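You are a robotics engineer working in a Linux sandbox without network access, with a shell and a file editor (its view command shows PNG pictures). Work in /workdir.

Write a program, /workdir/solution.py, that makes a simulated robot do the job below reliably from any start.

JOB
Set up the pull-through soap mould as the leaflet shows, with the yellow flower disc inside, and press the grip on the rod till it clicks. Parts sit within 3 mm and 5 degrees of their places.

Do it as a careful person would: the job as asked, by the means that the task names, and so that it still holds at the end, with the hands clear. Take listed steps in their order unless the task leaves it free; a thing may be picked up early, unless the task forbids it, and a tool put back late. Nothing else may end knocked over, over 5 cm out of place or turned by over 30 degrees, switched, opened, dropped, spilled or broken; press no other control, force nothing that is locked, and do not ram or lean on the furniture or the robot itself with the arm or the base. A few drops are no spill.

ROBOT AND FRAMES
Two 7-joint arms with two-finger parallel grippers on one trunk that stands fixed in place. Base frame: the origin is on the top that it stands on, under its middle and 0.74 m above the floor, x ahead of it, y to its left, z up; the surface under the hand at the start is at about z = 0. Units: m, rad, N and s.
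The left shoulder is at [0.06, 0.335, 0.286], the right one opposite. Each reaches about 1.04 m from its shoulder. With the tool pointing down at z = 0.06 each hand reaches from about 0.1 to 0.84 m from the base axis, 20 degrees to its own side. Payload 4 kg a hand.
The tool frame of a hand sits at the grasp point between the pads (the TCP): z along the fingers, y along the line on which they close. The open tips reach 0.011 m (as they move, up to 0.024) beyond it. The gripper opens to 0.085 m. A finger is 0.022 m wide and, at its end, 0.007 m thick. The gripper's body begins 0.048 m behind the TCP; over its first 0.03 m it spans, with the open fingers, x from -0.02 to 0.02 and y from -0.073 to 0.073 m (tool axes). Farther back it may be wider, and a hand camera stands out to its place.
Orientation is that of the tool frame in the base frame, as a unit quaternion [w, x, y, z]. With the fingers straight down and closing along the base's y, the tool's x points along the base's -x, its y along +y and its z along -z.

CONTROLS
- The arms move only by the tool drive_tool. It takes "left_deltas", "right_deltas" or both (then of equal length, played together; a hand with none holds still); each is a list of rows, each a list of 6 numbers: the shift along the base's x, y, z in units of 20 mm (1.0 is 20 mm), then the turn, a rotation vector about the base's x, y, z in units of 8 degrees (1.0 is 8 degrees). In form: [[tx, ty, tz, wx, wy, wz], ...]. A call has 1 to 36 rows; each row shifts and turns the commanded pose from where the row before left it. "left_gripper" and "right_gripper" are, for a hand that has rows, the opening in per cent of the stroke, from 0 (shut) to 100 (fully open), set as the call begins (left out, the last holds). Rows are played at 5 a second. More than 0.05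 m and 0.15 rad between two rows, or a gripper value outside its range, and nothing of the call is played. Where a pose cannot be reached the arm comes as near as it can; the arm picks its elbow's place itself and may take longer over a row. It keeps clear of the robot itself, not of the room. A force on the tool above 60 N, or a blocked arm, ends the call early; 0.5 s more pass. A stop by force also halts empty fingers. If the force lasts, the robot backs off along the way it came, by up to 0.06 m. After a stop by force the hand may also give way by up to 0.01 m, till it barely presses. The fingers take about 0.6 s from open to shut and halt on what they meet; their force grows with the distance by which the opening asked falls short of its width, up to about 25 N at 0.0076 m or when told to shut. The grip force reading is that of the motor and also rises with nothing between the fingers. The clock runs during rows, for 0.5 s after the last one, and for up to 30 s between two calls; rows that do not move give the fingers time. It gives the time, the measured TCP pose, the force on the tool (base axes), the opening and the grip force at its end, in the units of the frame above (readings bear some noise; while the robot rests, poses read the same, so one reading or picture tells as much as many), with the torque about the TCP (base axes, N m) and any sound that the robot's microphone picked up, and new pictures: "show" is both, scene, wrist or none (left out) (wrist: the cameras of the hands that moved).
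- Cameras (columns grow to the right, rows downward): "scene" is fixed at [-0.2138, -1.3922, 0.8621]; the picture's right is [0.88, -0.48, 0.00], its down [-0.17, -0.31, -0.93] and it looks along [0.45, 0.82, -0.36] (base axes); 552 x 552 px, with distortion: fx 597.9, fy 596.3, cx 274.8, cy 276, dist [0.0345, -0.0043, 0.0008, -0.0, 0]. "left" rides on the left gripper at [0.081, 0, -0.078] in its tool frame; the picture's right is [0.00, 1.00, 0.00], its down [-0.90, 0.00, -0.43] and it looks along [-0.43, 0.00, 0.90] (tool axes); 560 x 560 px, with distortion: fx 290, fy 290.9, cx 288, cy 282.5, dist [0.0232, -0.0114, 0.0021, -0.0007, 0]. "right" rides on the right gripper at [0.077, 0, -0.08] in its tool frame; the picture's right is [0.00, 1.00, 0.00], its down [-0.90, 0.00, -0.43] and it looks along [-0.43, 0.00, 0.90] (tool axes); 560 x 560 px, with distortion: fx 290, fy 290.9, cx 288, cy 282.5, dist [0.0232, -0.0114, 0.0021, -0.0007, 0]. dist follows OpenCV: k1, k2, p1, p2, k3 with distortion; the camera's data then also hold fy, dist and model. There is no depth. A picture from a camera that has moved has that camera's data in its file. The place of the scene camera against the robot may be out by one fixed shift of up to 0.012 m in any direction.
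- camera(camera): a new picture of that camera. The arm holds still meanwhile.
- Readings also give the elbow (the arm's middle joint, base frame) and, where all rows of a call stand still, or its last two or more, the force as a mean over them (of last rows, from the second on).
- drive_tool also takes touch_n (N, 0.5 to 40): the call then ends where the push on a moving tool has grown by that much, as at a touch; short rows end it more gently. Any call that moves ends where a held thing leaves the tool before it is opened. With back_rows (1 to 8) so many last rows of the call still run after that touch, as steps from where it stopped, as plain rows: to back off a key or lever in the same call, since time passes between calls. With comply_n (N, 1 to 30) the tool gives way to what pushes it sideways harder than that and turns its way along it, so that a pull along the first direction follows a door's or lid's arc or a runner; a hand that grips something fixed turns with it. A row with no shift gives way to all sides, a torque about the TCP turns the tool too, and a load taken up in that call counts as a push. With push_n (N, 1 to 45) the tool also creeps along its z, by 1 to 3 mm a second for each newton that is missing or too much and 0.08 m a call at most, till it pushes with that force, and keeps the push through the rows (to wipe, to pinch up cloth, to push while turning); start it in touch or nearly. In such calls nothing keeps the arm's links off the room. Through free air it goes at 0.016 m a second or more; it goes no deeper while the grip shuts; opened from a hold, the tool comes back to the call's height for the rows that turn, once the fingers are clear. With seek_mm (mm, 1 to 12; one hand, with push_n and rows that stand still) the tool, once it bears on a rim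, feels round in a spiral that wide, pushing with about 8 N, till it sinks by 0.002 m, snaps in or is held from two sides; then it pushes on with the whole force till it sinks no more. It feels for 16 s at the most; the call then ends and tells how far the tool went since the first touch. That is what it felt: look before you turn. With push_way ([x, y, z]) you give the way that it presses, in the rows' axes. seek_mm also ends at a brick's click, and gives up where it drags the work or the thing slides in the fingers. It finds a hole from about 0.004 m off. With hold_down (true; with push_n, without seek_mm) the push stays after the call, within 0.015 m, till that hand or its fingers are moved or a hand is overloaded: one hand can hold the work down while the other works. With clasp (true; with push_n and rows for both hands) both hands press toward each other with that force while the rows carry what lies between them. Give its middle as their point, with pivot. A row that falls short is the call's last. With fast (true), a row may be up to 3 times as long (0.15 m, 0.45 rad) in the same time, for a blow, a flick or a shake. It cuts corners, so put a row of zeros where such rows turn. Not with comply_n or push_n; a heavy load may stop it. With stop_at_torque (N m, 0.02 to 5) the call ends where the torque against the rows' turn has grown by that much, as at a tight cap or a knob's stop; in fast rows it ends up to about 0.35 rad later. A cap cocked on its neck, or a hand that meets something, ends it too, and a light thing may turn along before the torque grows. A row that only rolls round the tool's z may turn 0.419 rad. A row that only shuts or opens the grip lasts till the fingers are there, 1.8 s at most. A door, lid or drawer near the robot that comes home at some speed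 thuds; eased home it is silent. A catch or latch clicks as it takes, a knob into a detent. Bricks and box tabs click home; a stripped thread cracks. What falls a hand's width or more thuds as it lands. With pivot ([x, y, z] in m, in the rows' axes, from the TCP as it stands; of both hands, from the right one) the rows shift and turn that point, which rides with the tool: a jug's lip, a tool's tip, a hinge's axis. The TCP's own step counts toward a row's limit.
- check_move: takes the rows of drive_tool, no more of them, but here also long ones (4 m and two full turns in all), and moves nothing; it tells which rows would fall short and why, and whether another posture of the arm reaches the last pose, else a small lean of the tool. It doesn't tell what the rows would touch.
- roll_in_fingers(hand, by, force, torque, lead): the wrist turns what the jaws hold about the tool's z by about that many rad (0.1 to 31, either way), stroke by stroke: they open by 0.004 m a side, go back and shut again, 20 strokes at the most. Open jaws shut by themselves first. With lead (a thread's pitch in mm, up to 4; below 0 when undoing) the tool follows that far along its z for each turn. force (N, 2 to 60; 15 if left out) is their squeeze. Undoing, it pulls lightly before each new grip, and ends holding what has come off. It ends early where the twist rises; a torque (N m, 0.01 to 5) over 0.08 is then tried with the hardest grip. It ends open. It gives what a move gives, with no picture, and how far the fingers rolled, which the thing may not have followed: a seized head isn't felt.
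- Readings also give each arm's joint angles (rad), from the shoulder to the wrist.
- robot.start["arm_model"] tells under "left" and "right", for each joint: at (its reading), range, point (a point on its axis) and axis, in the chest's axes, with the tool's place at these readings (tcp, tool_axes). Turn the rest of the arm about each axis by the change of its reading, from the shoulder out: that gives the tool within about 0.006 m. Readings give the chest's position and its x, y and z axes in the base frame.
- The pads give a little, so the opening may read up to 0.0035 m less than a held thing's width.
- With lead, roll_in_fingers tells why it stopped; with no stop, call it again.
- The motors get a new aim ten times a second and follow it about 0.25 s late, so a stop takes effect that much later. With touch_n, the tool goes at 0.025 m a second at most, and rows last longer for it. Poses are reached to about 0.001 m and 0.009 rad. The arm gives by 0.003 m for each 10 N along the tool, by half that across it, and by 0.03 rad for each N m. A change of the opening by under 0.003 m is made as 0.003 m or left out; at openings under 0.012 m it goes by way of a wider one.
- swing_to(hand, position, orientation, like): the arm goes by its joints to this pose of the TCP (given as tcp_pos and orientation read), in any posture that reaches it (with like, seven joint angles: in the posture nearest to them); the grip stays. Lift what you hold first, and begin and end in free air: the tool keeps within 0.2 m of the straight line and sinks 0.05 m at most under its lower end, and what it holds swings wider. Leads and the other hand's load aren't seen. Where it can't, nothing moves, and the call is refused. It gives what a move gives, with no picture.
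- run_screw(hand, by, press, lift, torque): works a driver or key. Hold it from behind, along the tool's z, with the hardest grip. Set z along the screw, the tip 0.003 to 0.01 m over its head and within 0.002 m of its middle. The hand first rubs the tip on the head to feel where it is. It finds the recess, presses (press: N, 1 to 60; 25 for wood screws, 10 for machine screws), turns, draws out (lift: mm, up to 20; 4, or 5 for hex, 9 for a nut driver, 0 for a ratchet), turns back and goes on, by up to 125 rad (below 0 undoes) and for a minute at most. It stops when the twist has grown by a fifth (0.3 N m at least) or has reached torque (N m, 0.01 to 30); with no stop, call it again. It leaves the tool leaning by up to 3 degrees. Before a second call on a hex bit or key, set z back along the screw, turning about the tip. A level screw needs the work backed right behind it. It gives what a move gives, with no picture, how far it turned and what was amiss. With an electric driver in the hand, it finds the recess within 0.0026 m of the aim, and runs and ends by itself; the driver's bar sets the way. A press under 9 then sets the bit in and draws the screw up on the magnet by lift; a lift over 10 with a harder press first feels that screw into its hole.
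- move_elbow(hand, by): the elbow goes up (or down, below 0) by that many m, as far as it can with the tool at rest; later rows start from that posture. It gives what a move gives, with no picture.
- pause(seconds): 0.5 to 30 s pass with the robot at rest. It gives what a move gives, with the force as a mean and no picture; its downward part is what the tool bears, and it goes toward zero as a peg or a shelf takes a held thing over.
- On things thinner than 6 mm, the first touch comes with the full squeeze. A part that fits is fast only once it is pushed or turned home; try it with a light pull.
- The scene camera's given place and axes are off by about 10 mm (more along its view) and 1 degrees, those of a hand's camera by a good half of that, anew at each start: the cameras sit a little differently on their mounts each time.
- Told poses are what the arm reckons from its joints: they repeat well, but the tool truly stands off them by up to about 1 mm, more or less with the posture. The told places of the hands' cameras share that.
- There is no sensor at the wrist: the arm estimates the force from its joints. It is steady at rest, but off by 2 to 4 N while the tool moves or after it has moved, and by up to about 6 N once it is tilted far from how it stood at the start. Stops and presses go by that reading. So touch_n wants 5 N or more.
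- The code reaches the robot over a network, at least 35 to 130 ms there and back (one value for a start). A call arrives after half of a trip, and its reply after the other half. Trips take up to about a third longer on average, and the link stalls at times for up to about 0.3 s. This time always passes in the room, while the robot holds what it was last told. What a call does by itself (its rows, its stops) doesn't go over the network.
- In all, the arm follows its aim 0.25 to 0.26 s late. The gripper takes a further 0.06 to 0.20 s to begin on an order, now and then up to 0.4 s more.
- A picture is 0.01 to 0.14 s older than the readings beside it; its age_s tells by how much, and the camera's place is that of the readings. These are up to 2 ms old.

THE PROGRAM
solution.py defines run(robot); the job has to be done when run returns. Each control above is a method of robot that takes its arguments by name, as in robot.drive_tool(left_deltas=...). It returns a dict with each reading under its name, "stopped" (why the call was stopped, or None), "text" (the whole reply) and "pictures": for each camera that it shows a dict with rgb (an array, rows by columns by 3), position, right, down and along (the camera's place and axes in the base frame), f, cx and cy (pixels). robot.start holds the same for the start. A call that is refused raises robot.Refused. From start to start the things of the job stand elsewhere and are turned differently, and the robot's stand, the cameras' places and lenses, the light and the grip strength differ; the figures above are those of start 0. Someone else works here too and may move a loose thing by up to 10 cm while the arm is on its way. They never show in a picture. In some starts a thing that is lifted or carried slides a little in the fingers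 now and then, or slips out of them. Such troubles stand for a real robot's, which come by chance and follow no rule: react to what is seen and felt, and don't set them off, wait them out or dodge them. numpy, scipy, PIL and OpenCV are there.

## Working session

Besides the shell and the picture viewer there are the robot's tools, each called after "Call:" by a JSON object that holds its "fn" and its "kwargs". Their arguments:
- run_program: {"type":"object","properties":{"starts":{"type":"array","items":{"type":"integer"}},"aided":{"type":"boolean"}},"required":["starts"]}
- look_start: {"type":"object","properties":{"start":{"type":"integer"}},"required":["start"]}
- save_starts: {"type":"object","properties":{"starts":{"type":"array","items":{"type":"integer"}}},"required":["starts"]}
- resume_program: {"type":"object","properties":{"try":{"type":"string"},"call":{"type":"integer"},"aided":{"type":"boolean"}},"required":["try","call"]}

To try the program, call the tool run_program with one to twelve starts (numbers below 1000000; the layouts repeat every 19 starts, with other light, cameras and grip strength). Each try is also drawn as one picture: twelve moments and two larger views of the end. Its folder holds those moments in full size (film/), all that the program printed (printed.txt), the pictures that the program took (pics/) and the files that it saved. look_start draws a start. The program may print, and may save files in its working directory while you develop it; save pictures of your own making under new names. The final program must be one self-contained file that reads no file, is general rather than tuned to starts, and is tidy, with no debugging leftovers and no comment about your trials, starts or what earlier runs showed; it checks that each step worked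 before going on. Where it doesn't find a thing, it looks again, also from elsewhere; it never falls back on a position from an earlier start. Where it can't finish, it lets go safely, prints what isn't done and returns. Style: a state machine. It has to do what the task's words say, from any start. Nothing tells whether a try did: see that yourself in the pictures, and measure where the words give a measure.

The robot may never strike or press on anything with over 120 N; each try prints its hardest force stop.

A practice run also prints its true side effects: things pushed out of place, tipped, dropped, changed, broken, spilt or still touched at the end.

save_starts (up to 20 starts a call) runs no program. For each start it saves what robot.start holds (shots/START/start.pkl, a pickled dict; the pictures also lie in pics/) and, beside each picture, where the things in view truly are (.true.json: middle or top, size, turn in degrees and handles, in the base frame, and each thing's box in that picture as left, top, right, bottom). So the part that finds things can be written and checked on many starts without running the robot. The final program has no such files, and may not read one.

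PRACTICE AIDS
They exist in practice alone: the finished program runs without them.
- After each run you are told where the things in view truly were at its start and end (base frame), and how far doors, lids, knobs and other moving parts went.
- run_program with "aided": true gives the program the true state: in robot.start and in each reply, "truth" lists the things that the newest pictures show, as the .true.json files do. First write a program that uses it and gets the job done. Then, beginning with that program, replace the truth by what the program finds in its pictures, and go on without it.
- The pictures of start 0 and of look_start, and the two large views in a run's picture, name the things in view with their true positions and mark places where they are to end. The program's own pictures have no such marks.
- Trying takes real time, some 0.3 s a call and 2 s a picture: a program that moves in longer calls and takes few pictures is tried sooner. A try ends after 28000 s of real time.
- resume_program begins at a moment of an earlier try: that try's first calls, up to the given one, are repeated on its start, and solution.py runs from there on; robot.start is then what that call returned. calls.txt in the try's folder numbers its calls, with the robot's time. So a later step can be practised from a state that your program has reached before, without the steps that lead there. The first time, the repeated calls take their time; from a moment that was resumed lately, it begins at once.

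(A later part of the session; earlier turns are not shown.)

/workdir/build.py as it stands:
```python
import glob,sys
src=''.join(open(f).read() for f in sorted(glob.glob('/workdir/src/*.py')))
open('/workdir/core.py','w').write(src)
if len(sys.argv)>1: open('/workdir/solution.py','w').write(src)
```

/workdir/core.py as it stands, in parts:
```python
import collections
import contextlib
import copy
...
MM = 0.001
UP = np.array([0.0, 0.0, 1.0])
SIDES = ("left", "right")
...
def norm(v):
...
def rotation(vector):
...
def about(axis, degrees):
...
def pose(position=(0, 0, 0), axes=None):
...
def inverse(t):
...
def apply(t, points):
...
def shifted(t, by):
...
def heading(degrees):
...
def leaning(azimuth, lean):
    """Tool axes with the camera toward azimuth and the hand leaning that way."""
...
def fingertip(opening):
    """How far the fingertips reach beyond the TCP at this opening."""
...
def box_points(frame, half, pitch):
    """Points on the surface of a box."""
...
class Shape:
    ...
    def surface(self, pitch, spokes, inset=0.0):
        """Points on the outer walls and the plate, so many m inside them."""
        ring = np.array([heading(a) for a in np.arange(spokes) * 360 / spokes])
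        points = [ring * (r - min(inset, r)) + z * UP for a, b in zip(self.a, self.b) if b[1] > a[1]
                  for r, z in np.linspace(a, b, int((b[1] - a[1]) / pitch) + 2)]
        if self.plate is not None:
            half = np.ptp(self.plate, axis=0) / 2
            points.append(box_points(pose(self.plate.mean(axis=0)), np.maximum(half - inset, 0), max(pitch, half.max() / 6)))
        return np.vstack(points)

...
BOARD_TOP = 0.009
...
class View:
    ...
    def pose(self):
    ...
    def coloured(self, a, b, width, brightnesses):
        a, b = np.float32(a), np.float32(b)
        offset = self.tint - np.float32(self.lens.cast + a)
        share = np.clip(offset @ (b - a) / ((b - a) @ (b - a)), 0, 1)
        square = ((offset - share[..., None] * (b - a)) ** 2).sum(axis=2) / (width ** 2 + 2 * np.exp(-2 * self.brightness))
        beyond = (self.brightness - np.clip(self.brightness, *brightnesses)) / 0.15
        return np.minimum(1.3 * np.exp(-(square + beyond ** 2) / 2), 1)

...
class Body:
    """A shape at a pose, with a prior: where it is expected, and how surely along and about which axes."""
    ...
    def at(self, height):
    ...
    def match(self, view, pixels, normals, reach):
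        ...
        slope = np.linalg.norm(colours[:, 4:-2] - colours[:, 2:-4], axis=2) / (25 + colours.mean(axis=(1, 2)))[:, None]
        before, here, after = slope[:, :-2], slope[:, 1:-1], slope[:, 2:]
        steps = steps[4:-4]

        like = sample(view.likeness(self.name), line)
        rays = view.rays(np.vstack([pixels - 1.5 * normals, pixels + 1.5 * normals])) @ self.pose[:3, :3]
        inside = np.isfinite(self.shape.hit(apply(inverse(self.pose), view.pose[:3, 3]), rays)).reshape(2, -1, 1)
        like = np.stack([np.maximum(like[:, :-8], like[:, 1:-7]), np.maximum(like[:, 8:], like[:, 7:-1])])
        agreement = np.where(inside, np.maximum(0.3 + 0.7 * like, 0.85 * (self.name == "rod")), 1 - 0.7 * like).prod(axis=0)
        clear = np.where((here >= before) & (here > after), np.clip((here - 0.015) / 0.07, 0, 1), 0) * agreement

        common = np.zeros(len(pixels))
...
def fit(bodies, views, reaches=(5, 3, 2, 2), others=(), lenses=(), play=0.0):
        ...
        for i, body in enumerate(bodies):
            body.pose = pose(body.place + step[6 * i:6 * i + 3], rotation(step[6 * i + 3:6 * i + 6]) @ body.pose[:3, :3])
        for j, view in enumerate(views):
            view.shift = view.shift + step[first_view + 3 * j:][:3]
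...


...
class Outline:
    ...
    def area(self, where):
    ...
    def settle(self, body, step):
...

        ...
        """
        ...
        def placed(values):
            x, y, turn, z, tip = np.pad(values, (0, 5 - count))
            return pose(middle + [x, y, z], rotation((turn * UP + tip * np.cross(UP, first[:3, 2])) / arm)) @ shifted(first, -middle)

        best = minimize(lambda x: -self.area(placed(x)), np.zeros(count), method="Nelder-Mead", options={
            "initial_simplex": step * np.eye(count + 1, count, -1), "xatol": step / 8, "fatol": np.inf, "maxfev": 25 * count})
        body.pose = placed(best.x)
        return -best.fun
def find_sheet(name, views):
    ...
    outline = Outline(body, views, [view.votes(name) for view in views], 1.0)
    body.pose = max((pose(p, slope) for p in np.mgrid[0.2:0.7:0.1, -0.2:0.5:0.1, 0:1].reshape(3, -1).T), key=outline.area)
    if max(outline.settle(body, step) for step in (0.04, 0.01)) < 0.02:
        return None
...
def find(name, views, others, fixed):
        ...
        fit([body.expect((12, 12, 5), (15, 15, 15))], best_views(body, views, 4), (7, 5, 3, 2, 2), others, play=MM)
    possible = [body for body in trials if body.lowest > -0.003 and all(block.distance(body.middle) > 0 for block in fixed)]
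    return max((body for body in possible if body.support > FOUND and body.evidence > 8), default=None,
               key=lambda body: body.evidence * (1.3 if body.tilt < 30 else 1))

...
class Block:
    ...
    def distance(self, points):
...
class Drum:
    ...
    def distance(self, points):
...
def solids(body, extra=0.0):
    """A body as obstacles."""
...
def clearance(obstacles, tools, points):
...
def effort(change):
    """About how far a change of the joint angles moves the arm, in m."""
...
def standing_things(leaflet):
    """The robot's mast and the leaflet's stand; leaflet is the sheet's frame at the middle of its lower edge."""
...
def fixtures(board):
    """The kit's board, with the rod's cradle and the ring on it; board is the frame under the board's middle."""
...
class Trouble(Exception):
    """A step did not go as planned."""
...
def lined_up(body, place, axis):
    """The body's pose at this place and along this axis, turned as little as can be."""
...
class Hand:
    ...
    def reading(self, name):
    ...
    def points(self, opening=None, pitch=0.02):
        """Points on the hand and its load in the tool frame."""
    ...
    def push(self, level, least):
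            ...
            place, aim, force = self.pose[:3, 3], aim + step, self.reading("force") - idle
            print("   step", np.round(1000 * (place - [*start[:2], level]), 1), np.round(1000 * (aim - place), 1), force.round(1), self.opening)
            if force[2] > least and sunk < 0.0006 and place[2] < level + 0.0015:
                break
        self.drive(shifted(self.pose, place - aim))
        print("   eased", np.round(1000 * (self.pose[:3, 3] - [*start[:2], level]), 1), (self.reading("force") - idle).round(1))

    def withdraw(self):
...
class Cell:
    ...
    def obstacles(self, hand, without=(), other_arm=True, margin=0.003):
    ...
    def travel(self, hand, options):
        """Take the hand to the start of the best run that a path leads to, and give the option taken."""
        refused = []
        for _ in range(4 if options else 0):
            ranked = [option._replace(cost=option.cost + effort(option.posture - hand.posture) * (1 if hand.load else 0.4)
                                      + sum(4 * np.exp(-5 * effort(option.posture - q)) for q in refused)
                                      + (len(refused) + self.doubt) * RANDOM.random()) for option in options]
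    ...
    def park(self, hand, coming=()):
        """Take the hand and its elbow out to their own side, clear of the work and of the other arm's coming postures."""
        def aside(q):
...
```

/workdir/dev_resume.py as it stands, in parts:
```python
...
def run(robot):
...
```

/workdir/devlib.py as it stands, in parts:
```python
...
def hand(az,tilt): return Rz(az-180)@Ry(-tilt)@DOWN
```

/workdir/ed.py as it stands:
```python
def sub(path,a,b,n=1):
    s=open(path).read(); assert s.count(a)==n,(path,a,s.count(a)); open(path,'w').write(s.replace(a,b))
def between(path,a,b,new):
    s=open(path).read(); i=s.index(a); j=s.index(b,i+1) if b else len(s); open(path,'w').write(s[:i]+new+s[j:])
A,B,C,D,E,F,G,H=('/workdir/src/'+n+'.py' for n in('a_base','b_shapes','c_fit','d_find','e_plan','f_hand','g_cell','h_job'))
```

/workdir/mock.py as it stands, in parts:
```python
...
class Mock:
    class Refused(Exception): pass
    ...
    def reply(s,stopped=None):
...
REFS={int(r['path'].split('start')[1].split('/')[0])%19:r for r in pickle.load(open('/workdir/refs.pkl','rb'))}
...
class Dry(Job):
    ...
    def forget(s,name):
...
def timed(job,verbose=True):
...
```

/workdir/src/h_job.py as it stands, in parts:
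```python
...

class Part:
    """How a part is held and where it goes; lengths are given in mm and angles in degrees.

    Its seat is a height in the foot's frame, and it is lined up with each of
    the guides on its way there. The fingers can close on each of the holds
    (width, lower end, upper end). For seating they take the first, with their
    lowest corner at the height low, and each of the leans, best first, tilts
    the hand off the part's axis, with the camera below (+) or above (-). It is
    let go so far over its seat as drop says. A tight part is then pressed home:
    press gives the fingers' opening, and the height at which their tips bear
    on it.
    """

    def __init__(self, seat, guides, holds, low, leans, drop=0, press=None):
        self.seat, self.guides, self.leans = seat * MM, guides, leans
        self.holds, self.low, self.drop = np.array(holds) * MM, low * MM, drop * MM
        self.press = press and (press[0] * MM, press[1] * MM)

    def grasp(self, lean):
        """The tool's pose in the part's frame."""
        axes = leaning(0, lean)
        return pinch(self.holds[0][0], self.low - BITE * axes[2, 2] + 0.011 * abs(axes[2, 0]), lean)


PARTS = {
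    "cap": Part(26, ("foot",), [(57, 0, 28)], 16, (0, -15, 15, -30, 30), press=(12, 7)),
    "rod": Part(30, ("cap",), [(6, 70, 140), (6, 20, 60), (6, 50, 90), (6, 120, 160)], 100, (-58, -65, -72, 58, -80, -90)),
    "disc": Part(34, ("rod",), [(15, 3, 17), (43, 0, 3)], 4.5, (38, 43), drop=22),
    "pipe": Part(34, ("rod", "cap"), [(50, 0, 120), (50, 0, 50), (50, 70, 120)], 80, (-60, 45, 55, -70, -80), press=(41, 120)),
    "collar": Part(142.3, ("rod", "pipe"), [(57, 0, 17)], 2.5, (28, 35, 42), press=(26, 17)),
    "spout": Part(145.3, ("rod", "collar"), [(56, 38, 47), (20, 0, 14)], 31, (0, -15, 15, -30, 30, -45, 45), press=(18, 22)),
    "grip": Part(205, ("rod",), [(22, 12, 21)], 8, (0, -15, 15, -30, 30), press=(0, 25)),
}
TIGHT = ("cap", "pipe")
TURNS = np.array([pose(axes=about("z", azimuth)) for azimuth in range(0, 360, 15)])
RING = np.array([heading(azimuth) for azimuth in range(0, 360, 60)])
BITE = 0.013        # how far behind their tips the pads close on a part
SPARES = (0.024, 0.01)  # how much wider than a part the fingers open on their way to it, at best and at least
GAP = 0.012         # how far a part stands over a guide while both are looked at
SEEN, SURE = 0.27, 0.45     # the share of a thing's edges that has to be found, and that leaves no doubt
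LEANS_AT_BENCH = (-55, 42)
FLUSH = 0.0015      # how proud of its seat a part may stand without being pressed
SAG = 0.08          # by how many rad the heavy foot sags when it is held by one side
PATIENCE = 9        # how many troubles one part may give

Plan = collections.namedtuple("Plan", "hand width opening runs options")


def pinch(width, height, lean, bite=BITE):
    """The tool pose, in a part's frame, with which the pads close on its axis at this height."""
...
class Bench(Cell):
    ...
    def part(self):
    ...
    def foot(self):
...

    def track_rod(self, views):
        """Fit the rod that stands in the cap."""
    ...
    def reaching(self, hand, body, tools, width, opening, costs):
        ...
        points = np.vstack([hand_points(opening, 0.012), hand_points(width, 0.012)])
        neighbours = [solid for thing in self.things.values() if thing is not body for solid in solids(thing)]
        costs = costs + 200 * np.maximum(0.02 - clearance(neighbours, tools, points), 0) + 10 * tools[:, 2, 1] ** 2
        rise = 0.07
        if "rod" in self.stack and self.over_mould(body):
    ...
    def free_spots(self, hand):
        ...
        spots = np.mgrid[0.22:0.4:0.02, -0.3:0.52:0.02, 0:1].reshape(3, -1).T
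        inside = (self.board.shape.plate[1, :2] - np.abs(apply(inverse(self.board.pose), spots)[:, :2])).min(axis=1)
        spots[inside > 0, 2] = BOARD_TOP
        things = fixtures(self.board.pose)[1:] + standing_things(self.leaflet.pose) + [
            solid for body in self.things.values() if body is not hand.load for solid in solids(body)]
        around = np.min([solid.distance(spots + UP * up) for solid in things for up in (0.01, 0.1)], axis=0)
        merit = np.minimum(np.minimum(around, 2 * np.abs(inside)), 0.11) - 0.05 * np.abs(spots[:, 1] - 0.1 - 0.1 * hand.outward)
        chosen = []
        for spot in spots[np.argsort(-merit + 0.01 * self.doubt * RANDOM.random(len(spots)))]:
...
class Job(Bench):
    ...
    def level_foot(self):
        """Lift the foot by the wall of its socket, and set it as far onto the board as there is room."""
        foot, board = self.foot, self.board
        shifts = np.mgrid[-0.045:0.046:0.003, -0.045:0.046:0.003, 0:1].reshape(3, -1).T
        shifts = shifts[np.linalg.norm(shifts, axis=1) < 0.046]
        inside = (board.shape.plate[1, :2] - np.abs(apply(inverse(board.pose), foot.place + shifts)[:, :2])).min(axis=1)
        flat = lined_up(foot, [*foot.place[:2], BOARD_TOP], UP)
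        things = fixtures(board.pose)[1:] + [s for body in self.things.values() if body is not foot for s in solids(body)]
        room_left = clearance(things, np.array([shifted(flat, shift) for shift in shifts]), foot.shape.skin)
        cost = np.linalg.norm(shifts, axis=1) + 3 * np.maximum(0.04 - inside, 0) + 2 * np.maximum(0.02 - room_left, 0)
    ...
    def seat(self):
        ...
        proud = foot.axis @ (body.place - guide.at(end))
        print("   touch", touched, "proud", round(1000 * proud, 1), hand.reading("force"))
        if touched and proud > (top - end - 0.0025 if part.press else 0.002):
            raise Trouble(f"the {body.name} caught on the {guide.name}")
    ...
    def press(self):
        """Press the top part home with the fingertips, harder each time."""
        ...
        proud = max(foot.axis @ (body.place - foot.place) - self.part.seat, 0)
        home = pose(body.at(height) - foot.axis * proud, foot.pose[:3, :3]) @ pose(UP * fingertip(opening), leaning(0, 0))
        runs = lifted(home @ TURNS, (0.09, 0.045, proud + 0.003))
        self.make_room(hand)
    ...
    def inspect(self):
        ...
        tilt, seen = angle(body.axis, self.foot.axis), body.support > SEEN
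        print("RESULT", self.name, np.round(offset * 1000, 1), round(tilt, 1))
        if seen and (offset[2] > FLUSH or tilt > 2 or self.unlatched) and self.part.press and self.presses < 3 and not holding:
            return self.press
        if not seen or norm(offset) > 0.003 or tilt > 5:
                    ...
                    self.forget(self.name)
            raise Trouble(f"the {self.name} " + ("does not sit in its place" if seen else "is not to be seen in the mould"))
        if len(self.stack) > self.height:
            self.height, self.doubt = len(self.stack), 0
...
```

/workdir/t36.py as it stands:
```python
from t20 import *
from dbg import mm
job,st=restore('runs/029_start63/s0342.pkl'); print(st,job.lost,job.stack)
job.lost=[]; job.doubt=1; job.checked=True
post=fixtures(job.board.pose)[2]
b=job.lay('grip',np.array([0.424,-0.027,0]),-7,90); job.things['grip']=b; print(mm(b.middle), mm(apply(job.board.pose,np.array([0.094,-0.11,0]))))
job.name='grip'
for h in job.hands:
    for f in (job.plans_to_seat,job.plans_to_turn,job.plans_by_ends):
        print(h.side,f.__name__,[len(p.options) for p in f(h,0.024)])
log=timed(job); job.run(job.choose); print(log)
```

```bash
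cd /workdir && python3 - <<'EOF'
from ed import *
sub(A,'import collections\n','''"""Sets up the pull-through soap mould: cap, rod, flower disc, pipe, collar, spout and grip go into the foot.

The things are found by their colours and fitted to their edges in the hand cameras' pictures. One hand
carries each part while the other looks on from two sides. The state machine is the class Job, at the end.
"""

import collections
''')
sub(B,'''            points.append(box_points(pose(self.plate.mean(axis=0)), np.maximum(half - inset, 0), max(pitch, half.max() / 6)))
''','''            pitch = max(pitch, half.max() / 6)
            points.append(box_points(pose(self.plate.mean(axis=0)), np.maximum(half - inset, 0), pitch))
''')
sub(C,'''        square = ((offset - share[..., None] * (b - a)) ** 2).sum(axis=2) / (width ** 2 + 2 * np.exp(-2 * self.brightness))
''','''        variance = width ** 2 + 2 * np.exp(-2 * self.brightness)
        square = ((offset - share[..., None] * (b - a)) ** 2).sum(axis=2) / variance
''')
sub(C,'''        agreement = np.where(inside, np.maximum(0.3 + 0.7 * like, 0.85 * (self.name == "rod")), 1 - 0.7 * like).prod(axis=0)
''','''        least = 0.85 * (self.name == "rod")
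        agreement = np.where(inside, np.maximum(0.3 + 0.7 * like, least), 1 - 0.7 * like).prod(axis=0)
''')
sub(C,'''            body.pose = pose(body.place + step[6 * i:6 * i + 3], rotation(step[6 * i + 3:6 * i + 6]) @ body.pose[:3, :3])
''','''            change = step[6 * i:][:6]
            body.pose = pose(body.place + change[:3], rotation(change[3:]) @ body.pose[:3, :3])
''')
sub(D,'''            return pose(middle + [x, y, z], rotation((turn * UP + tip * np.cross(UP, first[:3, 2])) / arm)) @ shifted(first, -middle)
''','''            axes = rotation((turn * UP + tip * np.cross(UP, first[:3, 2])) / arm)
            return pose(middle + [x, y, z], axes) @ shifted(first, -middle)
''')
sub(D,'''        best = minimize(lambda x: -self.area(placed(x)), np.zeros(count), method="Nelder-Mead", options={
            "initial_simplex": step * np.eye(count + 1, count, -1), "xatol": step / 8, "fatol": np.inf, "maxfev": 25 * count})
''','''        options = {"initial_simplex": step * np.eye(count + 1, count, -1),
                   "xatol": step / 8, "fatol": np.inf, "maxfev": 25 * count}
        best = minimize(lambda x: -self.area(placed(x)), np.zeros(count), method="Nelder-Mead", options=options)
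''')
sub(D,'''    body.pose = max((pose(p, slope) for p in np.mgrid[0.2:0.7:0.1, -0.2:0.5:0.1, 0:1].reshape(3, -1).T), key=outline.area)
''','''    places = np.mgrid[0.2:0.7:0.1, -0.2:0.5:0.1, 0:1].reshape(3, -1).T
    body.pose = max((pose(place, slope) for place in places), key=outline.area)
''')
sub(D,'''    possible = [body for body in trials if body.lowest > -0.003 and all(block.distance(body.middle) > 0 for block in fixed)]
''','''    possible = [body for body in trials
                if body.lowest > -0.003 and all(block.distance(body.middle) > 0 for block in fixed)]
''')
sub(F,'''            print("   step", np.round(1000 * (place - [*start[:2], level]), 1), np.round(1000 * (aim - place), 1), force.round(1), self.opening)
''','')
sub(F,'''        print("   eased", np.round(1000 * (self.pose[:3, 3] - [*start[:2], level]), 1), (self.reading("force") - idle).round(1))
''','')
sub(G,'''            ranked = [option._replace(cost=option.cost + effort(option.posture - hand.posture) * (1 if hand.load else 0.4)
''','''            ranked = [option._replace(cost=option.cost + weight * effort(option.posture - hand.posture)
''')
sub(G,'''        refused = []
''','''        refused, weight = [], 1 if hand.load else 0.4
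''')
sub(G,'''"""Take the hand and its elbow out to their own side, clear of the work and of the other arm's coming postures."""''','''"""Take the hand and its elbow to their own side, clear of the work and of the other arm's coming postures."""''')
between(H,'class Part:','TURNS =','''class Part:
    """How a part is held and where it goes; lengths are given in mm and angles in degrees.

    Its seat is a height in the foot's frame, and it is lined up with each of
    the guides on its way there. The fingers can close on each of the holds
    (width, lower end, upper end). For seating they take the first, with their
    lowest corner at the height low, and each of the leans, best first, tilts
    the hand off the part's axis, with the camera below (+) or above (-). It is
    let go so far over its seat as drop says. If it then stands proud, it is
    pressed home: press gives the fingers' opening, and the height at which
    their tips bear on it.
    """

    def __init__(self, seat, guides, holds, low, leans, drop=0, press=None):
        self.seat, self.guides, self.leans = seat * MM, guides, leans
        self.holds, self.low, self.drop = np.array(holds) * MM, low * MM, drop * MM
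        self.press = press and (press[0] * MM, press[1] * MM)

    def grasp(self, lean):
        """The tool's pose in the part's frame."""
        axes = leaning(0, lean)
        return pinch(self.holds[0][0], self.low - BITE * axes[2, 2] + 0.011 * abs(axes[2, 0]), lean)


# The parts in the leaflet's order; "disc" is the yellow flower disc.
PARTS = {
    "cap": Part(26, ("foot",), [(57, 0, 28)], 16, (0, -15, 15, -30, 30), press=(12, 7)),
    "rod": Part(30, ("cap",), [(6, 70, 140), (6, 20, 60), (6, 50, 90), (6, 120, 160)], 100,
                (-58, -65, -72, 58, -80, -90)),
    "disc": Part(34, ("rod",), [(15, 3, 17), (43, 0, 3)], 4.5, (38, 43), drop=22),
    "pipe": Part(34, ("rod", "cap"), [(50, 0, 120), (50, 0, 50), (50, 70, 120)], 80,
                 (-60, 45, 55, -70, -80), press=(41, 120)),
    "collar": Part(142.3, ("rod", "pipe"), [(57, 0, 17)], 2.5, (28, 35, 42), press=(26, 17)),
    "spout": Part(145.3, ("rod", "collar"), [(56, 38, 47), (20, 0, 14)], 31,
                  (0, -15, 15, -30, 30, -45, 45), press=(18, 22)),
    "grip": Part(205, ("rod",), [(22, 12, 21)], 8, (0, -15, 15, -30, 30), press=(0, 25)),
}
''')
between(H,'TURNS =','Plan = ','''TURNS = np.array([pose(axes=about("z", azimuth)) for azimuth in range(0, 360, 15)])
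RING = np.array([heading(azimuth) for azimuth in range(0, 360, 60)])
TIGHT = ("cap", "pipe")     # the push fits that are pushed home while they are still held
BITE = 0.013                # how far behind their tips the pads close on a part
SPARES = (0.024, 0.01)      # how much wider than a part the fingers open on their way to it, at best and at least
LEANS_AT_BENCH = (-55, 42)  # how far the hand can lean with its fingertips at the bench
GAP = 0.012                 # how far a part stands over a guide while both are looked at
SEEN, SURE = 0.27, 0.45     # the share of a thing's edges that has to be found, and that leaves no doubt
FLUSH = 0.0015              # how proud of its seat a part may stand without being pressed
SAG = 0.08                  # by how many rad the heavy foot sags when it is held by one side
PATIENCE = 9                # how many troubles one part may give

''')
sub(H,'''        merit = np.minimum(np.minimum(around, 2 * np.abs(inside)), 0.11) - 0.05 * np.abs(spots[:, 1] - 0.1 - 0.1 * hand.outward)
''','''        afar = np.abs(spots[:, 1] - 0.1 - 0.1 * hand.outward)
        merit = np.minimum(np.minimum(around, 2 * np.abs(inside)), 0.11) - 0.05 * afar
''')
sub(H,'''        inside = (self.board.shape.plate[1, :2] - np.abs(apply(inverse(self.board.pose), spots)[:, :2])).min(axis=1)
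''','''        inside = self.inside_board(spots)
''')
sub(H,'''        things = fixtures(self.board.pose)[1:] + standing_things(self.leaflet.pose) + [
            solid for body in self.things.values() if body is not hand.load for solid in solids(body)]
''','''        things = fixtures(self.board.pose)[1:] + standing_things(self.leaflet.pose) + self.neighbours(hand.load)
''')
sub(H,'''        neighbours = [solid for thing in self.things.values() if thing is not body for solid in solids(thing)]
        costs = costs + 200 * np.maximum(0.02 - clearance(neighbours, tools, points), 0) + 10 * tools[:, 2, 1] ** 2
''','''        crowding = np.maximum(0.02 - clearance(self.neighbours(body), tools, points), 0)
        costs = costs + 200 * crowding + 10 * tools[:, 2, 1] ** 2
''')
sub(H,'''    def track_rod(self, views):''','''    def inside_board(self, places):
        """How far inside the board's edge each of the places lies."""
        return (self.board.shape.plate[1, :2] - np.abs(apply(inverse(self.board.pose), places)[:, :2])).min(axis=1)

    def neighbours(self, body):
        """All things but this one as obstacles."""
        return [solid for thing in self.things.values() if thing is not body for solid in solids(thing)]

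    def track_rod(self, views):''')
sub(H,'''        foot, board = self.foot, self.board
''','''        foot = self.foot
''')
sub(H,'''        inside = (board.shape.plate[1, :2] - np.abs(apply(inverse(board.pose), foot.place + shifts)[:, :2])).min(axis=1)
''','''        inside = self.inside_board(foot.place + shifts)
''')
sub(H,'''        things = fixtures(board.pose)[1:] + [s for body in self.things.values() if body is not foot for s in solids(body)]
''','''        things = fixtures(self.board.pose)[1:] + self.neighbours(foot)
''')
sub(H,'''        print("   touch", touched, "proud", round(1000 * proud, 1), hand.reading("force"))
''','')
sub(H,'''        home = pose(body.at(height) - foot.axis * proud, foot.pose[:3, :3]) @ pose(UP * fingertip(opening), leaning(0, 0))
''','''        home = pose(body.at(height) + foot.axis * (fingertip(opening) - proud), foot.pose[:3, :3] @ leaning(0, 0))
''')
sub(H,'''        print("RESULT", self.name, np.round(offset * 1000, 1), round(tilt, 1))
        if seen and (offset[2] > FLUSH or tilt > 2 or self.unlatched) and self.part.press and self.presses < 3 and not holding:
''','''        proud = offset[2] > FLUSH or tilt > 2 or self.unlatched
        if seen and proud and self.part.press and self.presses < 3 and not holding:
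''')
sub(H,'''            raise Trouble(f"the {self.name} " + ("does not sit in its place" if seen else "is not to be seen in the mould"))
''','''            raise Trouble(f"the {self.name} " + ("does not sit in its place" if seen else "does not show in the mould"))
''')
EOF
python3 build.py; awk 'length>120{print FILENAME":"FNR": "length}' src/*.py; sed -n '/^class Job/,$p' src/h_job.py | head -90; cat t26.py | head -40
```

```text
class Job(Bench):
    """A state machine: each state is a method that gives the next one.

    Checked tells whether the top part of the stack was seen in its place, and doubt counts the troubles since
    the stack last grew to a new height.
    """

    def __init__(self, robot):
        super().__init__(robot)
        self.checked, self.presses, self.misses, self.height = True, 0, 0, 0
        self.levelled, self.swept = False, []

    def run(self, state=None):
        state = state or self.orient
        while state:
            try:
                state = state()
            except Trouble as trouble:
                print(f"{state.__name__} ({self.name}): {trouble}")
                if isinstance(trouble, Missing):
                    self.miss(trouble.name)
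                self.doubt += 1
                state = self.recover if self.doubt <= PATIENCE and self.board and self.leaflet else self.give_up

    @property
    def due(self):
        return next((name for name in PARTS if name not in self.stack), None)

    @property
    def unlatched(self):
        """Whether the grip is on the rod without having clicked."""
        return "grip" in self.stack and not any(hand.clicks for hand in self.hands)

    def stack_up(self):
        self.stack.append(self.due)
        self.checked, self.presses, self.misses = False, 0, 0

    def miss(self, name):
        """Have a thing looked for: first in the mould, if that is where it was."""
        if name == "foot" or name in self.stack:
            self.checked = False
        if name == self.due and self.over_mould(self.things[name]):
            self.stack_up()
        elif name not in self.stack:
            self.forget(name)

    def loose(self):
        """The names of the things that lie about."""
        held = [hand.load.name for hand in self.hands if hand.load]
        return [name for name in THINGS if name not in self.stack + held]

    def orient(self):
        """Find the board, the leaflet and the things."""
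        if not self.find_sheets():
            raise Trouble("the kit is nowhere to be seen")
        self.calibrate(self.survey())
        return self.choose

    def choose(self):
        """Decide on the next step."""
        for name in ("foot", self.due):
            if name and name not in self.things:
                self.forget(name)
        if self.lost:
            return self.search
        if self.stack and not self.checked:
            return self.inspect
        self.name = self.due
        if self.due is None:
            return self.finish
        load = self.hand and self.hand.load
        if not self.stack and self.foot.tilt > (3 if self.levelled else 1):
            return self.set_aside if load else self.level_foot
        if load:
            return self.carry if load.name == self.due else self.set_aside
        return self.fetch

    def search(self):
        """Look for the first of the lost things."""
        name = self.lost[0]
        views = self.look_for(name)
        self.lost.remove(name)
        if name not in self.things:
            raise Trouble(f"the {name} is nowhere to be seen")
        self.review(views, [other for other in self.loose() if other != name])
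        return self.choose

    def level_foot(self):
        """Lift the foot by the wall of its socket, and set it as far onto the board as there is room."""
        foot = self.foot
# mock: parts dropped in odd attitudes near where they were picked
from mock import *
import io
def case(a):
    layout,name,tilt,seed=a; rng=np.random.default_rng(seed); out=io.StringIO()
    with contextlib.redirect_stdout(out):
        job=Dry(layout); job.find_sheets(); job.calibrate([]); job.levelled=True
        f=job.foot; f.pose=lined_up(f,[*f.place[:2],BOARD_TOP],UP)
        for h in job.hands[::-1]: job.park(h)
        for n in PARTS:
            if n==name: break
            job.stack.append(n); job.things[n].pose=lined_up(job.things[n],f.at(PARTS[n].seat),UP)
        job.height=len(job.stack); job.hand=job.hands[0]
        fixed=standing_things(job.leaflet.pose)+fixtures(job.board.pose)[1:]+[pedestal(h.kinematics) for h in job.hands]+[s for n,b in job.things.items() if n!=name for s in solids(b)]
        for k in range(200):
            b=job.lay(name,job.things[name].middle[:2]+rng.normal(0,0.03,2),rng.uniform(0,360),tilt)
            if min(o.distance(apply(b.pose,b.shape.surface(0.004,12))).min() for o in fixed)>0.001: break
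        job.things[name]=b; where=b.middle; yaw=bearing(b.axis); gap=min(o.distance(apply(b.pose,b.shape.skin)).min() for o in fixed)
        n0=len(job.stack); ch=job.choose; log=timed(job)
        job.choose=lambda: None if len(job.stack)>n0 else ch()
        t=time.process_time(); job.run(job.choose)
    lines=[l for l in out.getvalue().split('\n') if l and not l.startswith(('RESULT','   '))]
    return '%s L%d %s tilt %d at %s yaw %.0f gap %.0f: aside %d cpu %.0f %s'%('ok  ' if len(job.stack)>n0 else 'FAIL',layout,name,tilt,where[:2],yaw,gap*1000,sum(l.startswith('set_aside') for l in log),time.process_time()-t,' ; '.join(dict.fromkeys(lines))[:150])
if __name__=='__main__':
    from multiprocessing import Pool
    rng=np.random.default_rng(int(sys.argv[1])); cases=[]
    for spec in sys.argv[3:]:
        n,t=spec.split(':'); cases+=[(int(rng.integers(19)),n,int(t),int(rng.integers(1e6))) for _ in range(int(sys.argv[2]))]
    for o in Pool(2).imap(case,cases): print(o,flush=True)
```

```bash
cd /workdir && export OMP_NUM_THREADS=1 OPENBLAS_NUM_THREADS=1; python3 - <<'EOF'
from ed import *
sub(H,'''    def run(self, state=None):
        state = state or self.orient
''','''    def run(self):
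        state = self.orient
''')
EOF
python3 build.py; cat >> dbg.py <<'EOF'
def run_from(job,state):
    job.orient=lambda: state; job.run()
EOF
sed -i 's/job.run(job.choose)/job.orient=lambda: job.choose; job.run()/' t26.py t32.py t36.py; cat dev_resume.py; cat > fuzz.py <<'EOF'
from mock import *
import io,traceback
def case(seed):
    rng=np.random.default_rng(seed); out=io.StringIO(); k=rng.choice([0.5,1,3]); res='';
    with contextlib.redirect_stdout(out):
        job=Dry(seed%19); r=job.robot; log=timed(job)
        sw,dr,rf,lf,rv=r.swing_to,r.drive_tool,job.refit,job.look_for,job.review
        def slip(side):
            h=job.hands[SIDES.index(side)]
            return h.load and rng.random()<0.02*k
        def swing_to(**a):
            if r.n>3000: raise RuntimeError('endless')
            u=rng.random()
            if u<0.05*k: raise r.Refused('no way')
            if u>1-0.004*k: return r.reply('stopped: force')
            o=sw(**a)
            if slip(a['hand']): o['stopped']='the held thing left the tool'; r.o[a['hand']]=0
            return o
        def drive_tool(**a):
            if r.n>3000: raise RuntimeError('endless')
            side='left' if 'left_deltas' in a else 'right'; u=rng.random()
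            if u<0.002*k: raise r.Refused('bad')
            if u>1-0.004*k: return r.reply('stopped: force')
            if 'touch_n' in a and rng.random()<0.03*k: return r.reply('the force changed by as much as was asked')
            o=dr(**a)
            if job.name=='grip' and 'grip' in job.stack and len(a[side+'_deltas'])==1: o['heard']='snap'
            if slip(side): o['stopped']='the held thing left the tool'; r.o[side]=0
            return o
        def refit(bodies,views,*a):
            for b in bodies: b.support=1 if rng.random()>0.02*k else 0.05
        def look_for(name):
            if rng.random()<0.15*k: return []
            if name=='foot':
                job.things[name]=Body(name,lined_up(Body(name,job.poses[name]),[*job.poses[name][:2,3],BOARD_TOP],UP)); return []
            p=job.poses[name]
            if 'foot' in job.things and norm((Body(name,p).middle-job.foot.place)[:2])<0.12: job.poses[name]=REFS[job.layout]['poses'][name]
            return lf(name)
        def review(views,names):
            for n in names:
                if n in job.things and rng.random()<0.005*k: job.forget(n)
        r.swing_to,r.drive_tool,job.refit,job.look_for,job.review=swing_to,drive_tool,refit,look_for,review
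        def among(body,trials,views,others): body.pose=trials[0]; body.support=1 if rng.random()>0.02*k else 0.05
        core.fit_among=among
        t=time.process_time()
        try: job.run()
        except Exception: res='CRASH '+' | '.join(traceback.format_exc().split('\n')[-9:])
    lines=[l for l in out.getvalue().split('\n') if l and not l.startswith(('   ','tight'))]
    return '%d k%.1f troubles %d calls %d cpu %.0f: %s %s'%(seed,k,len(lines)-1,r.n,time.process_time()-t,lines[-1][:70] if 'set up' in lines[-1] else lines[-3:],res)
if __name__=='__main__':
    from multiprocessing import Pool
    for o in Pool(2).imap(case,range(int(sys.argv[1]),int(sys.argv[2]))): print(o,flush=True)
EOF
timeout 560 python3 fuzz.py 0 24 | cut -c1-700
```

```text
import sys; sys.path.insert(0,'/workdir')
from dbg import *
import os,glob
@quiet
def run(robot):
    robot=Spy(robot); hook(robot,dump=True)
    path,stop=open('/workdir/resume.txt').read().split()
    job,state=load(robot,path)
    if stop!='-':
        f=job.choose
        def choose():
            if len(job.stack)>=int(stop) and job.checked: return None
            return f()
        job.choose=choose
    job.run(state)
0 k3.0 troubles 21 calls 473 cpu 71: The mould is set up. 
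1 k1.0 troubles 1 calls 305 cpu 45: The mould is set up. 
2 k3.0 troubles 11 calls 120 cpu 16: ['aim (rod): the rod slipped out of the fingers', 'inspect (rod): the right arm stopped: force', 'Not done: the rod, disc, pipe, collar, spout, grip.'] 
3 k3.0 troubles 31 calls 421 cpu 59: ['inspect (spout): the left arm stopped: force', 'inspect (spout): the foot is not where it was', 'Not done: the spout, grip.'] 
4 k3.0 troubles 20 calls 324 cpu 45: ['carry (spout): the left arm stopped: force', 'aim (spout): the spout caught on its way down', 'Not done: the spout, grip.'] 
5 k3.0 troubles 27 calls 402 cpu 51: ['inspect (collar): the foot is not where it was', 'inspect (collar): the left arm stopped: force', 'Not done: the collar, spout, grip.'] 
6 k1.0 troubles 5 calls 282 cpu 45: The mould is set up. 
7 k3.0 troubles 31 calls 494 cpu 86: The mould is set up. 
8 k3.0 troubles 17 calls 414 cpu 49: ['aim (collar): the collar caught on its way down', 'aim (collar): the collar cannot be made out in the hand', 'Not done: the collar, spout, grip.'] 
9 k1.0 troubles 4 calls 277 cpu 45: The mould is set up. 
10 k3.0 troubles 21 calls 299 cpu 40: ['search (pipe): the pipe is nowhere to be seen', 'search (pipe): the pipe is nowhere to be seen', 'Not done: the pipe, collar, spout, grip.'] 
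11 k0.5 troubles 4 calls 317 cpu 52: The mould is set up. 
12 k1.0 troubles 4 calls 321 cpu 46: The mould is set up. 
13 k3.0 troubles 24 calls 382 cpu 52: ['aim (collar): the collar caught on its way down', 'recover (collar): the collar slipped out of the fingers', 'Not done: the collar, spout, grip.'] 
14 k0.5 troubles 3 calls 262 cpu 43: The mould is set up. 
15 k3.0 troubles 14 calls 296 cpu 38: The mould is set up. 
16 k1.0 troubles 7 calls 313 cpu 52: The mould is set up. 
17 k3.0 troubles 14 calls 168 cpu 16: ['search (disc): the disc is nowhere to be seen', 'aim (disc): the rod is not where it was', 'Not done: the rod, disc, pipe, collar, spout, grip.'] 
18 k3.0 troubles 23 calls 461 cpu 61: The mould is set up. 
19 k1.0 troubles 4 calls 256 cpu 40: The mould is set up. 
20 k3.0 troubles 11 calls 193 cpu 29: ['fetch (disc): the disc could not be reached', 'search (disc): the disc is nowhere to be seen', 'Not done: the disc, pipe, collar, spout, grip.'] 
21 k0.5 troubles 6 calls 284 cpu 44: The mould is set up. 
```

```bash
cd /workdir && python3 build.py && sed -i 's/    job.run(state)/    run_from(job,state)/' dev_resume.py && cp dev_drop.py solution.py && python3 -c "import core; print('ok')"
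```

```text
ok
```

Call:
{"fn": "run_program", "kwargs": {"starts": [63,58,88,89,94,84,87,82], "aided": true}}

```text
start 63: the program ran to its end; ended at 958 s after 427 calls; force stops 0; side effects: none; picture: runs/032_start63/film.png
truly, at the start (base frame, m): column mould foot middle [0.269, 0.071, 0.028], turned -90.0 degrees; mould end cap middle [0.401, 0.208, 0.023], turned -143.0 degrees; pull rod middle [0.424, -0.106, 0.032], turned 0.0 degrees; flower pattern disc middle [0.2, 0.282, 0.018], turned 12.0 degrees; mould pipe middle [0.371, 0.313, 0.069], turned 61.0 degrees; guide collar middle [0.224, -0.034, 0.018], turned 112.0 degrees; pouring spout middle [0.356, -0.158, 0.033], turned 7.0 degrees; rod grip middle [0.354, -0.017, 0.022], turned 89.0 degrees; star pattern disc middle [0.283, 0.174, 0.018], turned -90.0 degrees; column mould kit board middle [0.329, 0.071, 0.018], turned -90.0 degrees; wheel pattern disc middle [0.283, 0.318, 0.018], turned -90.0 degrees; leaflet middle [0.58, 0.085, 0.133], turned -90.0 degrees; leaflet middle [0.556, 0.085, 0.773], turned 90.0 degrees
truly, at the end (base frame, m): column mould foot middle [0.269, 0.071, 0.028], turned -90.0 degrees; mould end cap middle [0.269, 0.071, 0.049], turned -82.0 degrees; pull rod middle [0.269, 0.071, 0.132], turned 102.0 degrees; mould pipe middle [0.269, 0.071, 0.103], turned 46.0 degrees; guide collar middle [0.269, 0.071, 0.159], turned -116.0 degrees; pouring spout middle [0.268, 0.071, 0.177], turned -33.0 degrees; rod grip middle [0.269, 0.071, 0.226], turned -75.0 degrees; wheel pattern disc middle [0.283, 0.318, 0.018], turned -90.0 degrees; star pattern disc middle [0.283, 0.174, 0.018], turned -90.0 degrees
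carry (rod): the rod was dropped for practice
fetch (spout): the spout is not where it was
carry (grip): the grip was dropped for practice
The mould is set up.

start 58: the program ran to its end; ended at 923 s after 420 calls; force stops 0; side effects: none; picture: runs/032_start58/film.png
truly, at the start (base frame, m): column mould foot middle [0.17, -0.073, 0.027], turned 91.0 degrees; mould end cap middle [0.357, 0.212, 0.023], turned 165.0 degrees; pull rod middle [0.38, -0.039, 0.032], turned 1.0 degrees; flower pattern disc middle [0.282, 0.321, 0.018], turned 2.0 degrees; mould pipe middle [0.382, 0.419, 0.069], turned 94.0 degrees; guide collar middle [0.21, 0.027, 0.018], turned -94.0 degrees; pouring spout middle [0.302, -0.175, 0.019], turned 50.0 degrees; rod grip middle [0.361, 0.118, 0.022], turned -176.0 degrees; leaflet middle [0.53, 0.135, 0.133], turned -90.0 degrees; column mould kit board middle [0.282, 0.137, 0.018], turned -89.0 degrees; star pattern disc middle [0.235, 0.239, 0.018], turned -89.0 degrees; leaflet middle [0.506, 0.135, 0.773], turned 90.0 degrees; leaflet middle [0.506, -0.293, 0.773], turned 90.0 degrees; wheel pattern disc middle [0.232, 0.383, 0.018], turned -89.0 degrees
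truly, at the end (base frame, m): column mould foot middle [0.187, -0.078, 0.027], turned 92.0 degrees; mould end cap middle [0.187, -0.079, 0.048], turned 108.0 degrees; pull rod middle [0.185, -0.079, 0.131], turned 155.0 degrees; mould pipe middle [0.185, -0.079, 0.102], turned -129.0 degrees; guide collar middle [0.183, -0.079, 0.158], turned 163.0 degrees; pouring spout middle [0.182, -0.08, 0.176], turned -27.0 degrees; rod grip middle [0.182, -0.08, 0.224], turned 170.0 degrees; wheel pattern disc middle [0.232, 0.383, 0.018], turned -89.0 degrees; star pattern disc middle [0.235, 0.239, 0.018], turned -89.0 degrees
carry (disc): the disc slipped out of the fingers
The mould is set up.

start 88: the program ran to its end; ended at 850 s after 416 calls; force stops 0; side effects: none; picture: runs/032_start88/film.png
truly, at the start (base frame, m): column mould foot middle [0.145, 0.081, 0.026], turned 155.0 degrees; mould end cap middle [0.371, 0.126, 0.023], turned -4.0 degrees; pull rod middle [0.374, -0.093, 0.032], turned 0.0 degrees; flower pattern disc middle [0.258, 0.253, 0.018], turned 178.0 degrees; mould pipe middle [0.161, 0.288, 0.069], turned 166.0 degrees; guide collar middle [0.24, -0.04, 0.018], turned -90.0 degrees; pouring spout middle [0.186, -0.134, 0.033], turned 116.0 degrees; rod grip middle [0.295, -0.013, 0.022], turned 97.0 degrees; leaflet middle [0.53, 0.085, 0.133], turned -90.0 degrees; star pattern disc middle [0.235, 0.188, 0.018], turned -90.0 degrees; wheel pattern disc middle [0.235, 0.332, 0.018], turned -90.0 degrees; column mould kit board middle [0.28, 0.085, 0.018], turned -90.0 degrees
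truly, at the end (base frame, m): column mould foot middle [0.071, 0.145, 0.019], turned 139.0 degrees; mould end cap middle [0.071, 0.145, 0.04], turned 30.0 degrees; pull rod middle [0.072, 0.145, 0.123], turned -176.0 degrees; mould pipe middle [0.071, 0.145, 0.094], turned -160.0 degrees; guide collar middle [0.071, 0.145, 0.15], turned -175.0 degrees; pouring spout middle [0.07, 0.145, 0.168], turned 139.0 degrees; rod grip middle [0.072, 0.145, 0.217], turned -153.0 degrees; wheel pattern disc middle [0.235, 0.332, 0.018], turned -90.0 degrees; star pattern disc middle [0.235, 0.188, 0.018], turned -90.0 degrees
level_foot (cap): the foot is not where it was
The mould is set up.

start 89: the program ran to its end; ended at 800 s after 387 calls; force stops 0; side effects: none; picture: runs/032_start89/film.png
truly, at the start (base frame, m): column mould foot middle [0.216, 0.118, 0.027], turned 1.0 degrees; mould end cap middle [0.371, 0.085, 0.023], turned 83.0 degrees; pull rod middle [0.429, -0.041, 0.032], turned 2.0 degrees; flower pattern disc middle [0.442, 0.411, 0.018], turned 162.0 degrees; mould pipe middle [0.359, 0.402, 0.069], turned -48.0 degrees; guide collar middle [0.26, 0.001, 0.018], turned -14.0 degrees; pouring spout middle [0.322, -0.149, 0.033], turned -41.0 degrees; rod grip middle [0.358, 0.161, 0.022], turned 31.0 degrees; wheel pattern disc middle [0.278, 0.38, 0.018], turned -88.0 degrees; leaflet middle [0.58, 0.135, 0.133], turned -90.0 degrees; star pattern disc middle [0.282, 0.236, 0.018], turned -88.0 degrees; column mould kit board middle [0.33, 0.134, 0.018], turned -88.0 degrees; leaflet middle [0.556, 0.135, 0.773], turned 90.0 degrees
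truly, at the end (base frame, m): column mould foot middle [0.239, 0.119, 0.028], turned 1.0 degrees; mould end cap middle [0.239, 0.119, 0.049], turned 98.0 degrees; pull rod middle [0.239, 0.119, 0.132], turned 153.0 degrees; mould pipe middle [0.239, 0.119, 0.103], turned 29.0 degrees; guide collar middle [0.239, 0.12, 0.159], turned -28.0 degrees; pouring spout middle [0.239, 0.12, 0.177], turned -41.0 degrees; rod grip middle [0.239, 0.119, 0.226], turned 63.0 degrees; wheel pattern disc middle [0.278, 0.38, 0.018], turned -88.0 degrees; star pattern disc middle [0.282, 0.236, 0.018], turned -88.0 degrees
The mould is set up.

start 94: the program ran to its end; ended at 895 s after 441 calls; force stops 0; side effects: none; picture: runs/032_start94/film.png
truly, at the start (base frame, m): column mould foot middle [0.208, 0.189, 0.026], turned -89.0 degrees; mould end cap middle [0.411, 0.256, 0.023], turned -140.0 degrees; pull rod middle [0.424, 0.007, 0.032], turned 0.0 degrees; flower pattern disc middle [0.276, 0.071, 0.018], turned -16.0 degrees; mould pipe middle [0.366, 0.471, 0.069], turned 38.0 degrees; guide collar middle [0.276, -0.101, 0.018], turned -131.0 degrees; pouring spout middle [0.37, -0.042, 0.033], turned -82.0 degrees; rod grip middle [0.364, 0.148, 0.022], turned 170.0 degrees; wheel pattern disc middle [0.285, 0.432, 0.018], turned -90.0 degrees; leaflet middle [0.578, 0.174, 0.133], turned -89.0 degrees; star pattern disc middle [0.285, 0.288, 0.018], turned -90.0 degrees; column mould kit board middle [0.33, 0.185, 0.018], turned -90.0 degrees; leaflet middle [0.556, 0.185, 0.773], turned 90.0 degrees; leaflet middle [0.556, 0.613, 0.773], turned 90.0 degrees
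truly, at the end (base frame, m): column mould foot middle [0.24, 0.19, 0.028], turned -88.0 degrees; mould end cap middle [0.24, 0.19, 0.049], turned -124.0 degrees; pull rod middle [0.24, 0.19, 0.132], turned -173.0 degrees; mould pipe middle [0.24, 0.19, 0.103], turned 55.0 degrees; guide collar middle [0.24, 0.191, 0.159], turned 121.0 degrees; pouring spout middle [0.24, 0.191, 0.177], turned -145.0 degrees; rod grip middle [0.24, 0.19, 0.226], turned -175.0 degrees; wheel pattern disc middle [0.285, 0.432, 0.018], turned -90.0 degrees; star pattern disc middle [0.285, 0.288, 0.018], turned -90.0 degrees; column mould kit board middle [0.33, 0.185, 0.018], turned -90.0 degrees
fetch (spout): the spout is not where it was
The mould is set up.

start 84: the program ran to its end; ended at 834 s after 368 calls; force stops 0; side effects: none; picture: runs/032_start84/film.png
truly, at the start (base frame, m): column mould foot middle [0.211, 0.061, 0.027], turned -102.0 degrees; mould end cap middle [0.389, 0.265, 0.023], turned 69.0 degrees; pull rod middle [0.42, -0.064, 0.032], turned 0.0 degrees; flower pattern disc middle [0.191, 0.285, 0.017], turned -115.0 degrees; mould pipe middle [0.478, 0.485, 0.025], turned -24.0 degrees; guide collar middle [0.355, -0.157, 0.018], turned 177.0 degrees; pouring spout middle [0.206, -0.066, 0.033], turned -147.0 degrees; rod grip middle [0.397, 0.126, 0.022], turned 120.0 degrees; star pattern disc middle [0.28, 0.217, 0.018], turned -90.0 degrees; leaflet middle [0.573, 0.12, 0.133], turned -89.0 degrees; wheel pattern disc middle [0.279, 0.361, 0.018], turned -90.0 degrees; column mould kit board middle [0.325, 0.114, 0.018], turned -90.0 degrees; leaflet middle [0.556, 0.135, 0.773], turned 90.0 degrees
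truly, at the end (base frame, m): column mould foot middle [0.234, 0.061, 0.028], turned -101.0 degrees; mould end cap middle [0.235, 0.061, 0.049], turned 73.0 degrees; pull rod middle [0.235, 0.061, 0.132], turned 154.0 degrees; mould pipe middle [0.235, 0.062, 0.103], turned -102.0 degrees; guide collar middle [0.235, 0.062, 0.159], turned 14.0 degrees; pouring spout middle [0.235, 0.063, 0.177], turned 67.0 degrees; rod grip middle [0.235, 0.061, 0.226], turned -71.0 degrees; wheel pattern disc middle [0.279, 0.361, 0.018], turned -90.0 degrees; star pattern disc middle [0.28, 0.217, 0.018], turned -90.0 degrees
The mould is set up.

start 87: the program ran to its end; ended at 805 s after 358 calls; force stops 0; side effects: none; picture: runs/032_start87/film.png
truly, at the start (base frame, m): column mould foot middle [0.312, 0.065, 0.028], turned 72.0 degrees; mould end cap middle [0.394, 0.24, 0.023], turned 99.0 degrees; pull rod middle [0.424, -0.093, 0.032], turned 0.0 degrees; flower pattern disc middle [0.466, 0.353, 0.016], turned 150.0 degrees; mould pipe middle [0.358, 0.33, 0.069], turned 61.0 degrees; guide collar middle [0.259, -0.062, 0.018], turned 95.0 degrees; pouring spout middle [0.345, -0.156, 0.033], turned -113.0 degrees; rod grip middle [0.352, 0.171, 0.022], turned 134.0 degrees; star pattern disc middle [0.285, 0.188, 0.018], turned -90.0 degrees; leaflet middle [0.582, 0.063, 0.133], turned -92.0 degrees; column mould kit board middle [0.33, 0.085, 0.018], turned -90.0 degrees; wheel pattern disc middle [0.285, 0.332, 0.018], turned -90.0 degrees; leaflet middle [0.556, 0.085, 0.773], turned 90.0 degrees
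truly, at the end (base frame, m): column mould foot middle [0.312, 0.065, 0.028], turned 71.0 degrees; mould end cap middle [0.312, 0.065, 0.049], turned -115.0 degrees; pull rod middle [0.312, 0.066, 0.132], turned 132.0 degrees; mould pipe middle [0.312, 0.065, 0.103], turned 72.0 degrees; guide collar middle [0.312, 0.066, 0.16], turned -119.0 degrees; pouring spout middle [0.312, 0.066, 0.178], turned 138.0 degrees; rod grip middle [0.312, 0.066, 0.226], turned -95.0 degrees; star pattern disc middle [0.285, 0.188, 0.018], turned -90.0 degrees
The mould is set up.

start 82: the program ran to its end; ended at 604 s after 288 calls; force stops 0; side effects: none; picture: runs/032_start82/film.png
truly, at the start (base frame, m): column mould foot middle [0.269, 0.071, 0.028], turned -90.0 degrees; mould end cap middle [0.401, 0.208, 0.023], turned -143.0 degrees; pull rod middle [0.424, -0.106, 0.032], turned 0.0 degrees; flower pattern disc middle [0.2, 0.282, 0.018], turned 12.0 degrees; mould pipe middle [0.371, 0.313, 0.069], turned 61.0 degrees; guide collar middle [0.224, -0.034, 0.018], turned 112.0 degrees; pouring spout middle [0.356, -0.158, 0.033], turned 7.0 degrees; rod grip middle [0.354, -0.017, 0.022], turned 89.0 degrees; wheel pattern disc middle [0.283, 0.318, 0.018], turned -90.0 degrees; star pattern disc middle [0.283, 0.174, 0.018], turned -90.0 degrees; leaflet middle [0.58, 0.085, 0.133], turned -90.0 degrees; column mould kit board middle [0.329, 0.071, 0.018], turned -90.0 degrees; leaflet middle [0.556, 0.085, 0.773], turned 90.0 degrees
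truly, at the end (base frame, m): column mould foot middle [0.269, 0.071, 0.028], turned -90.0 degrees; mould end cap middle [0.269, 0.071, 0.049], turned 158.0 degrees; pull rod middle [0.181, -0.248, 0.013], turned -122.0 degrees; flower pattern disc middle [0.224, -0.277, 0.019], turned 60.0 degrees; mould pipe middle [0.371, 0.313, 0.069], turned 61.0 degrees; guide collar middle [0.223, -0.034, 0.018], turned 112.0 degrees; pouring spout middle [0.356, -0.159, 0.033], turned 7.0 degrees; rod grip middle [0.353, -0.018, 0.022], turned 89.0 degrees; star pattern disc middle [0.283, 0.174, 0.018], turned -90.0 degrees
seat (rod): the rod caught on the cap
seat (disc): the disc caught on its way down
aim (disc): the disc cannot be made out in the hand
aim (disc): the disc cannot be made out in the hand
aim (disc): the disc cannot be made out in the hand
aim (disc): the disc cannot be made out in the hand
aim (disc): the disc cannot be made out in the hand
aim (disc): the disc cannot be made out in the hand
aim (disc): the disc cannot be made out in the hand
aim (disc): the disc cannot be made out in the hand
aim (disc): the disc cannot be made out in the hand
Not done: the disc, pipe, collar, spout, grip.
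```

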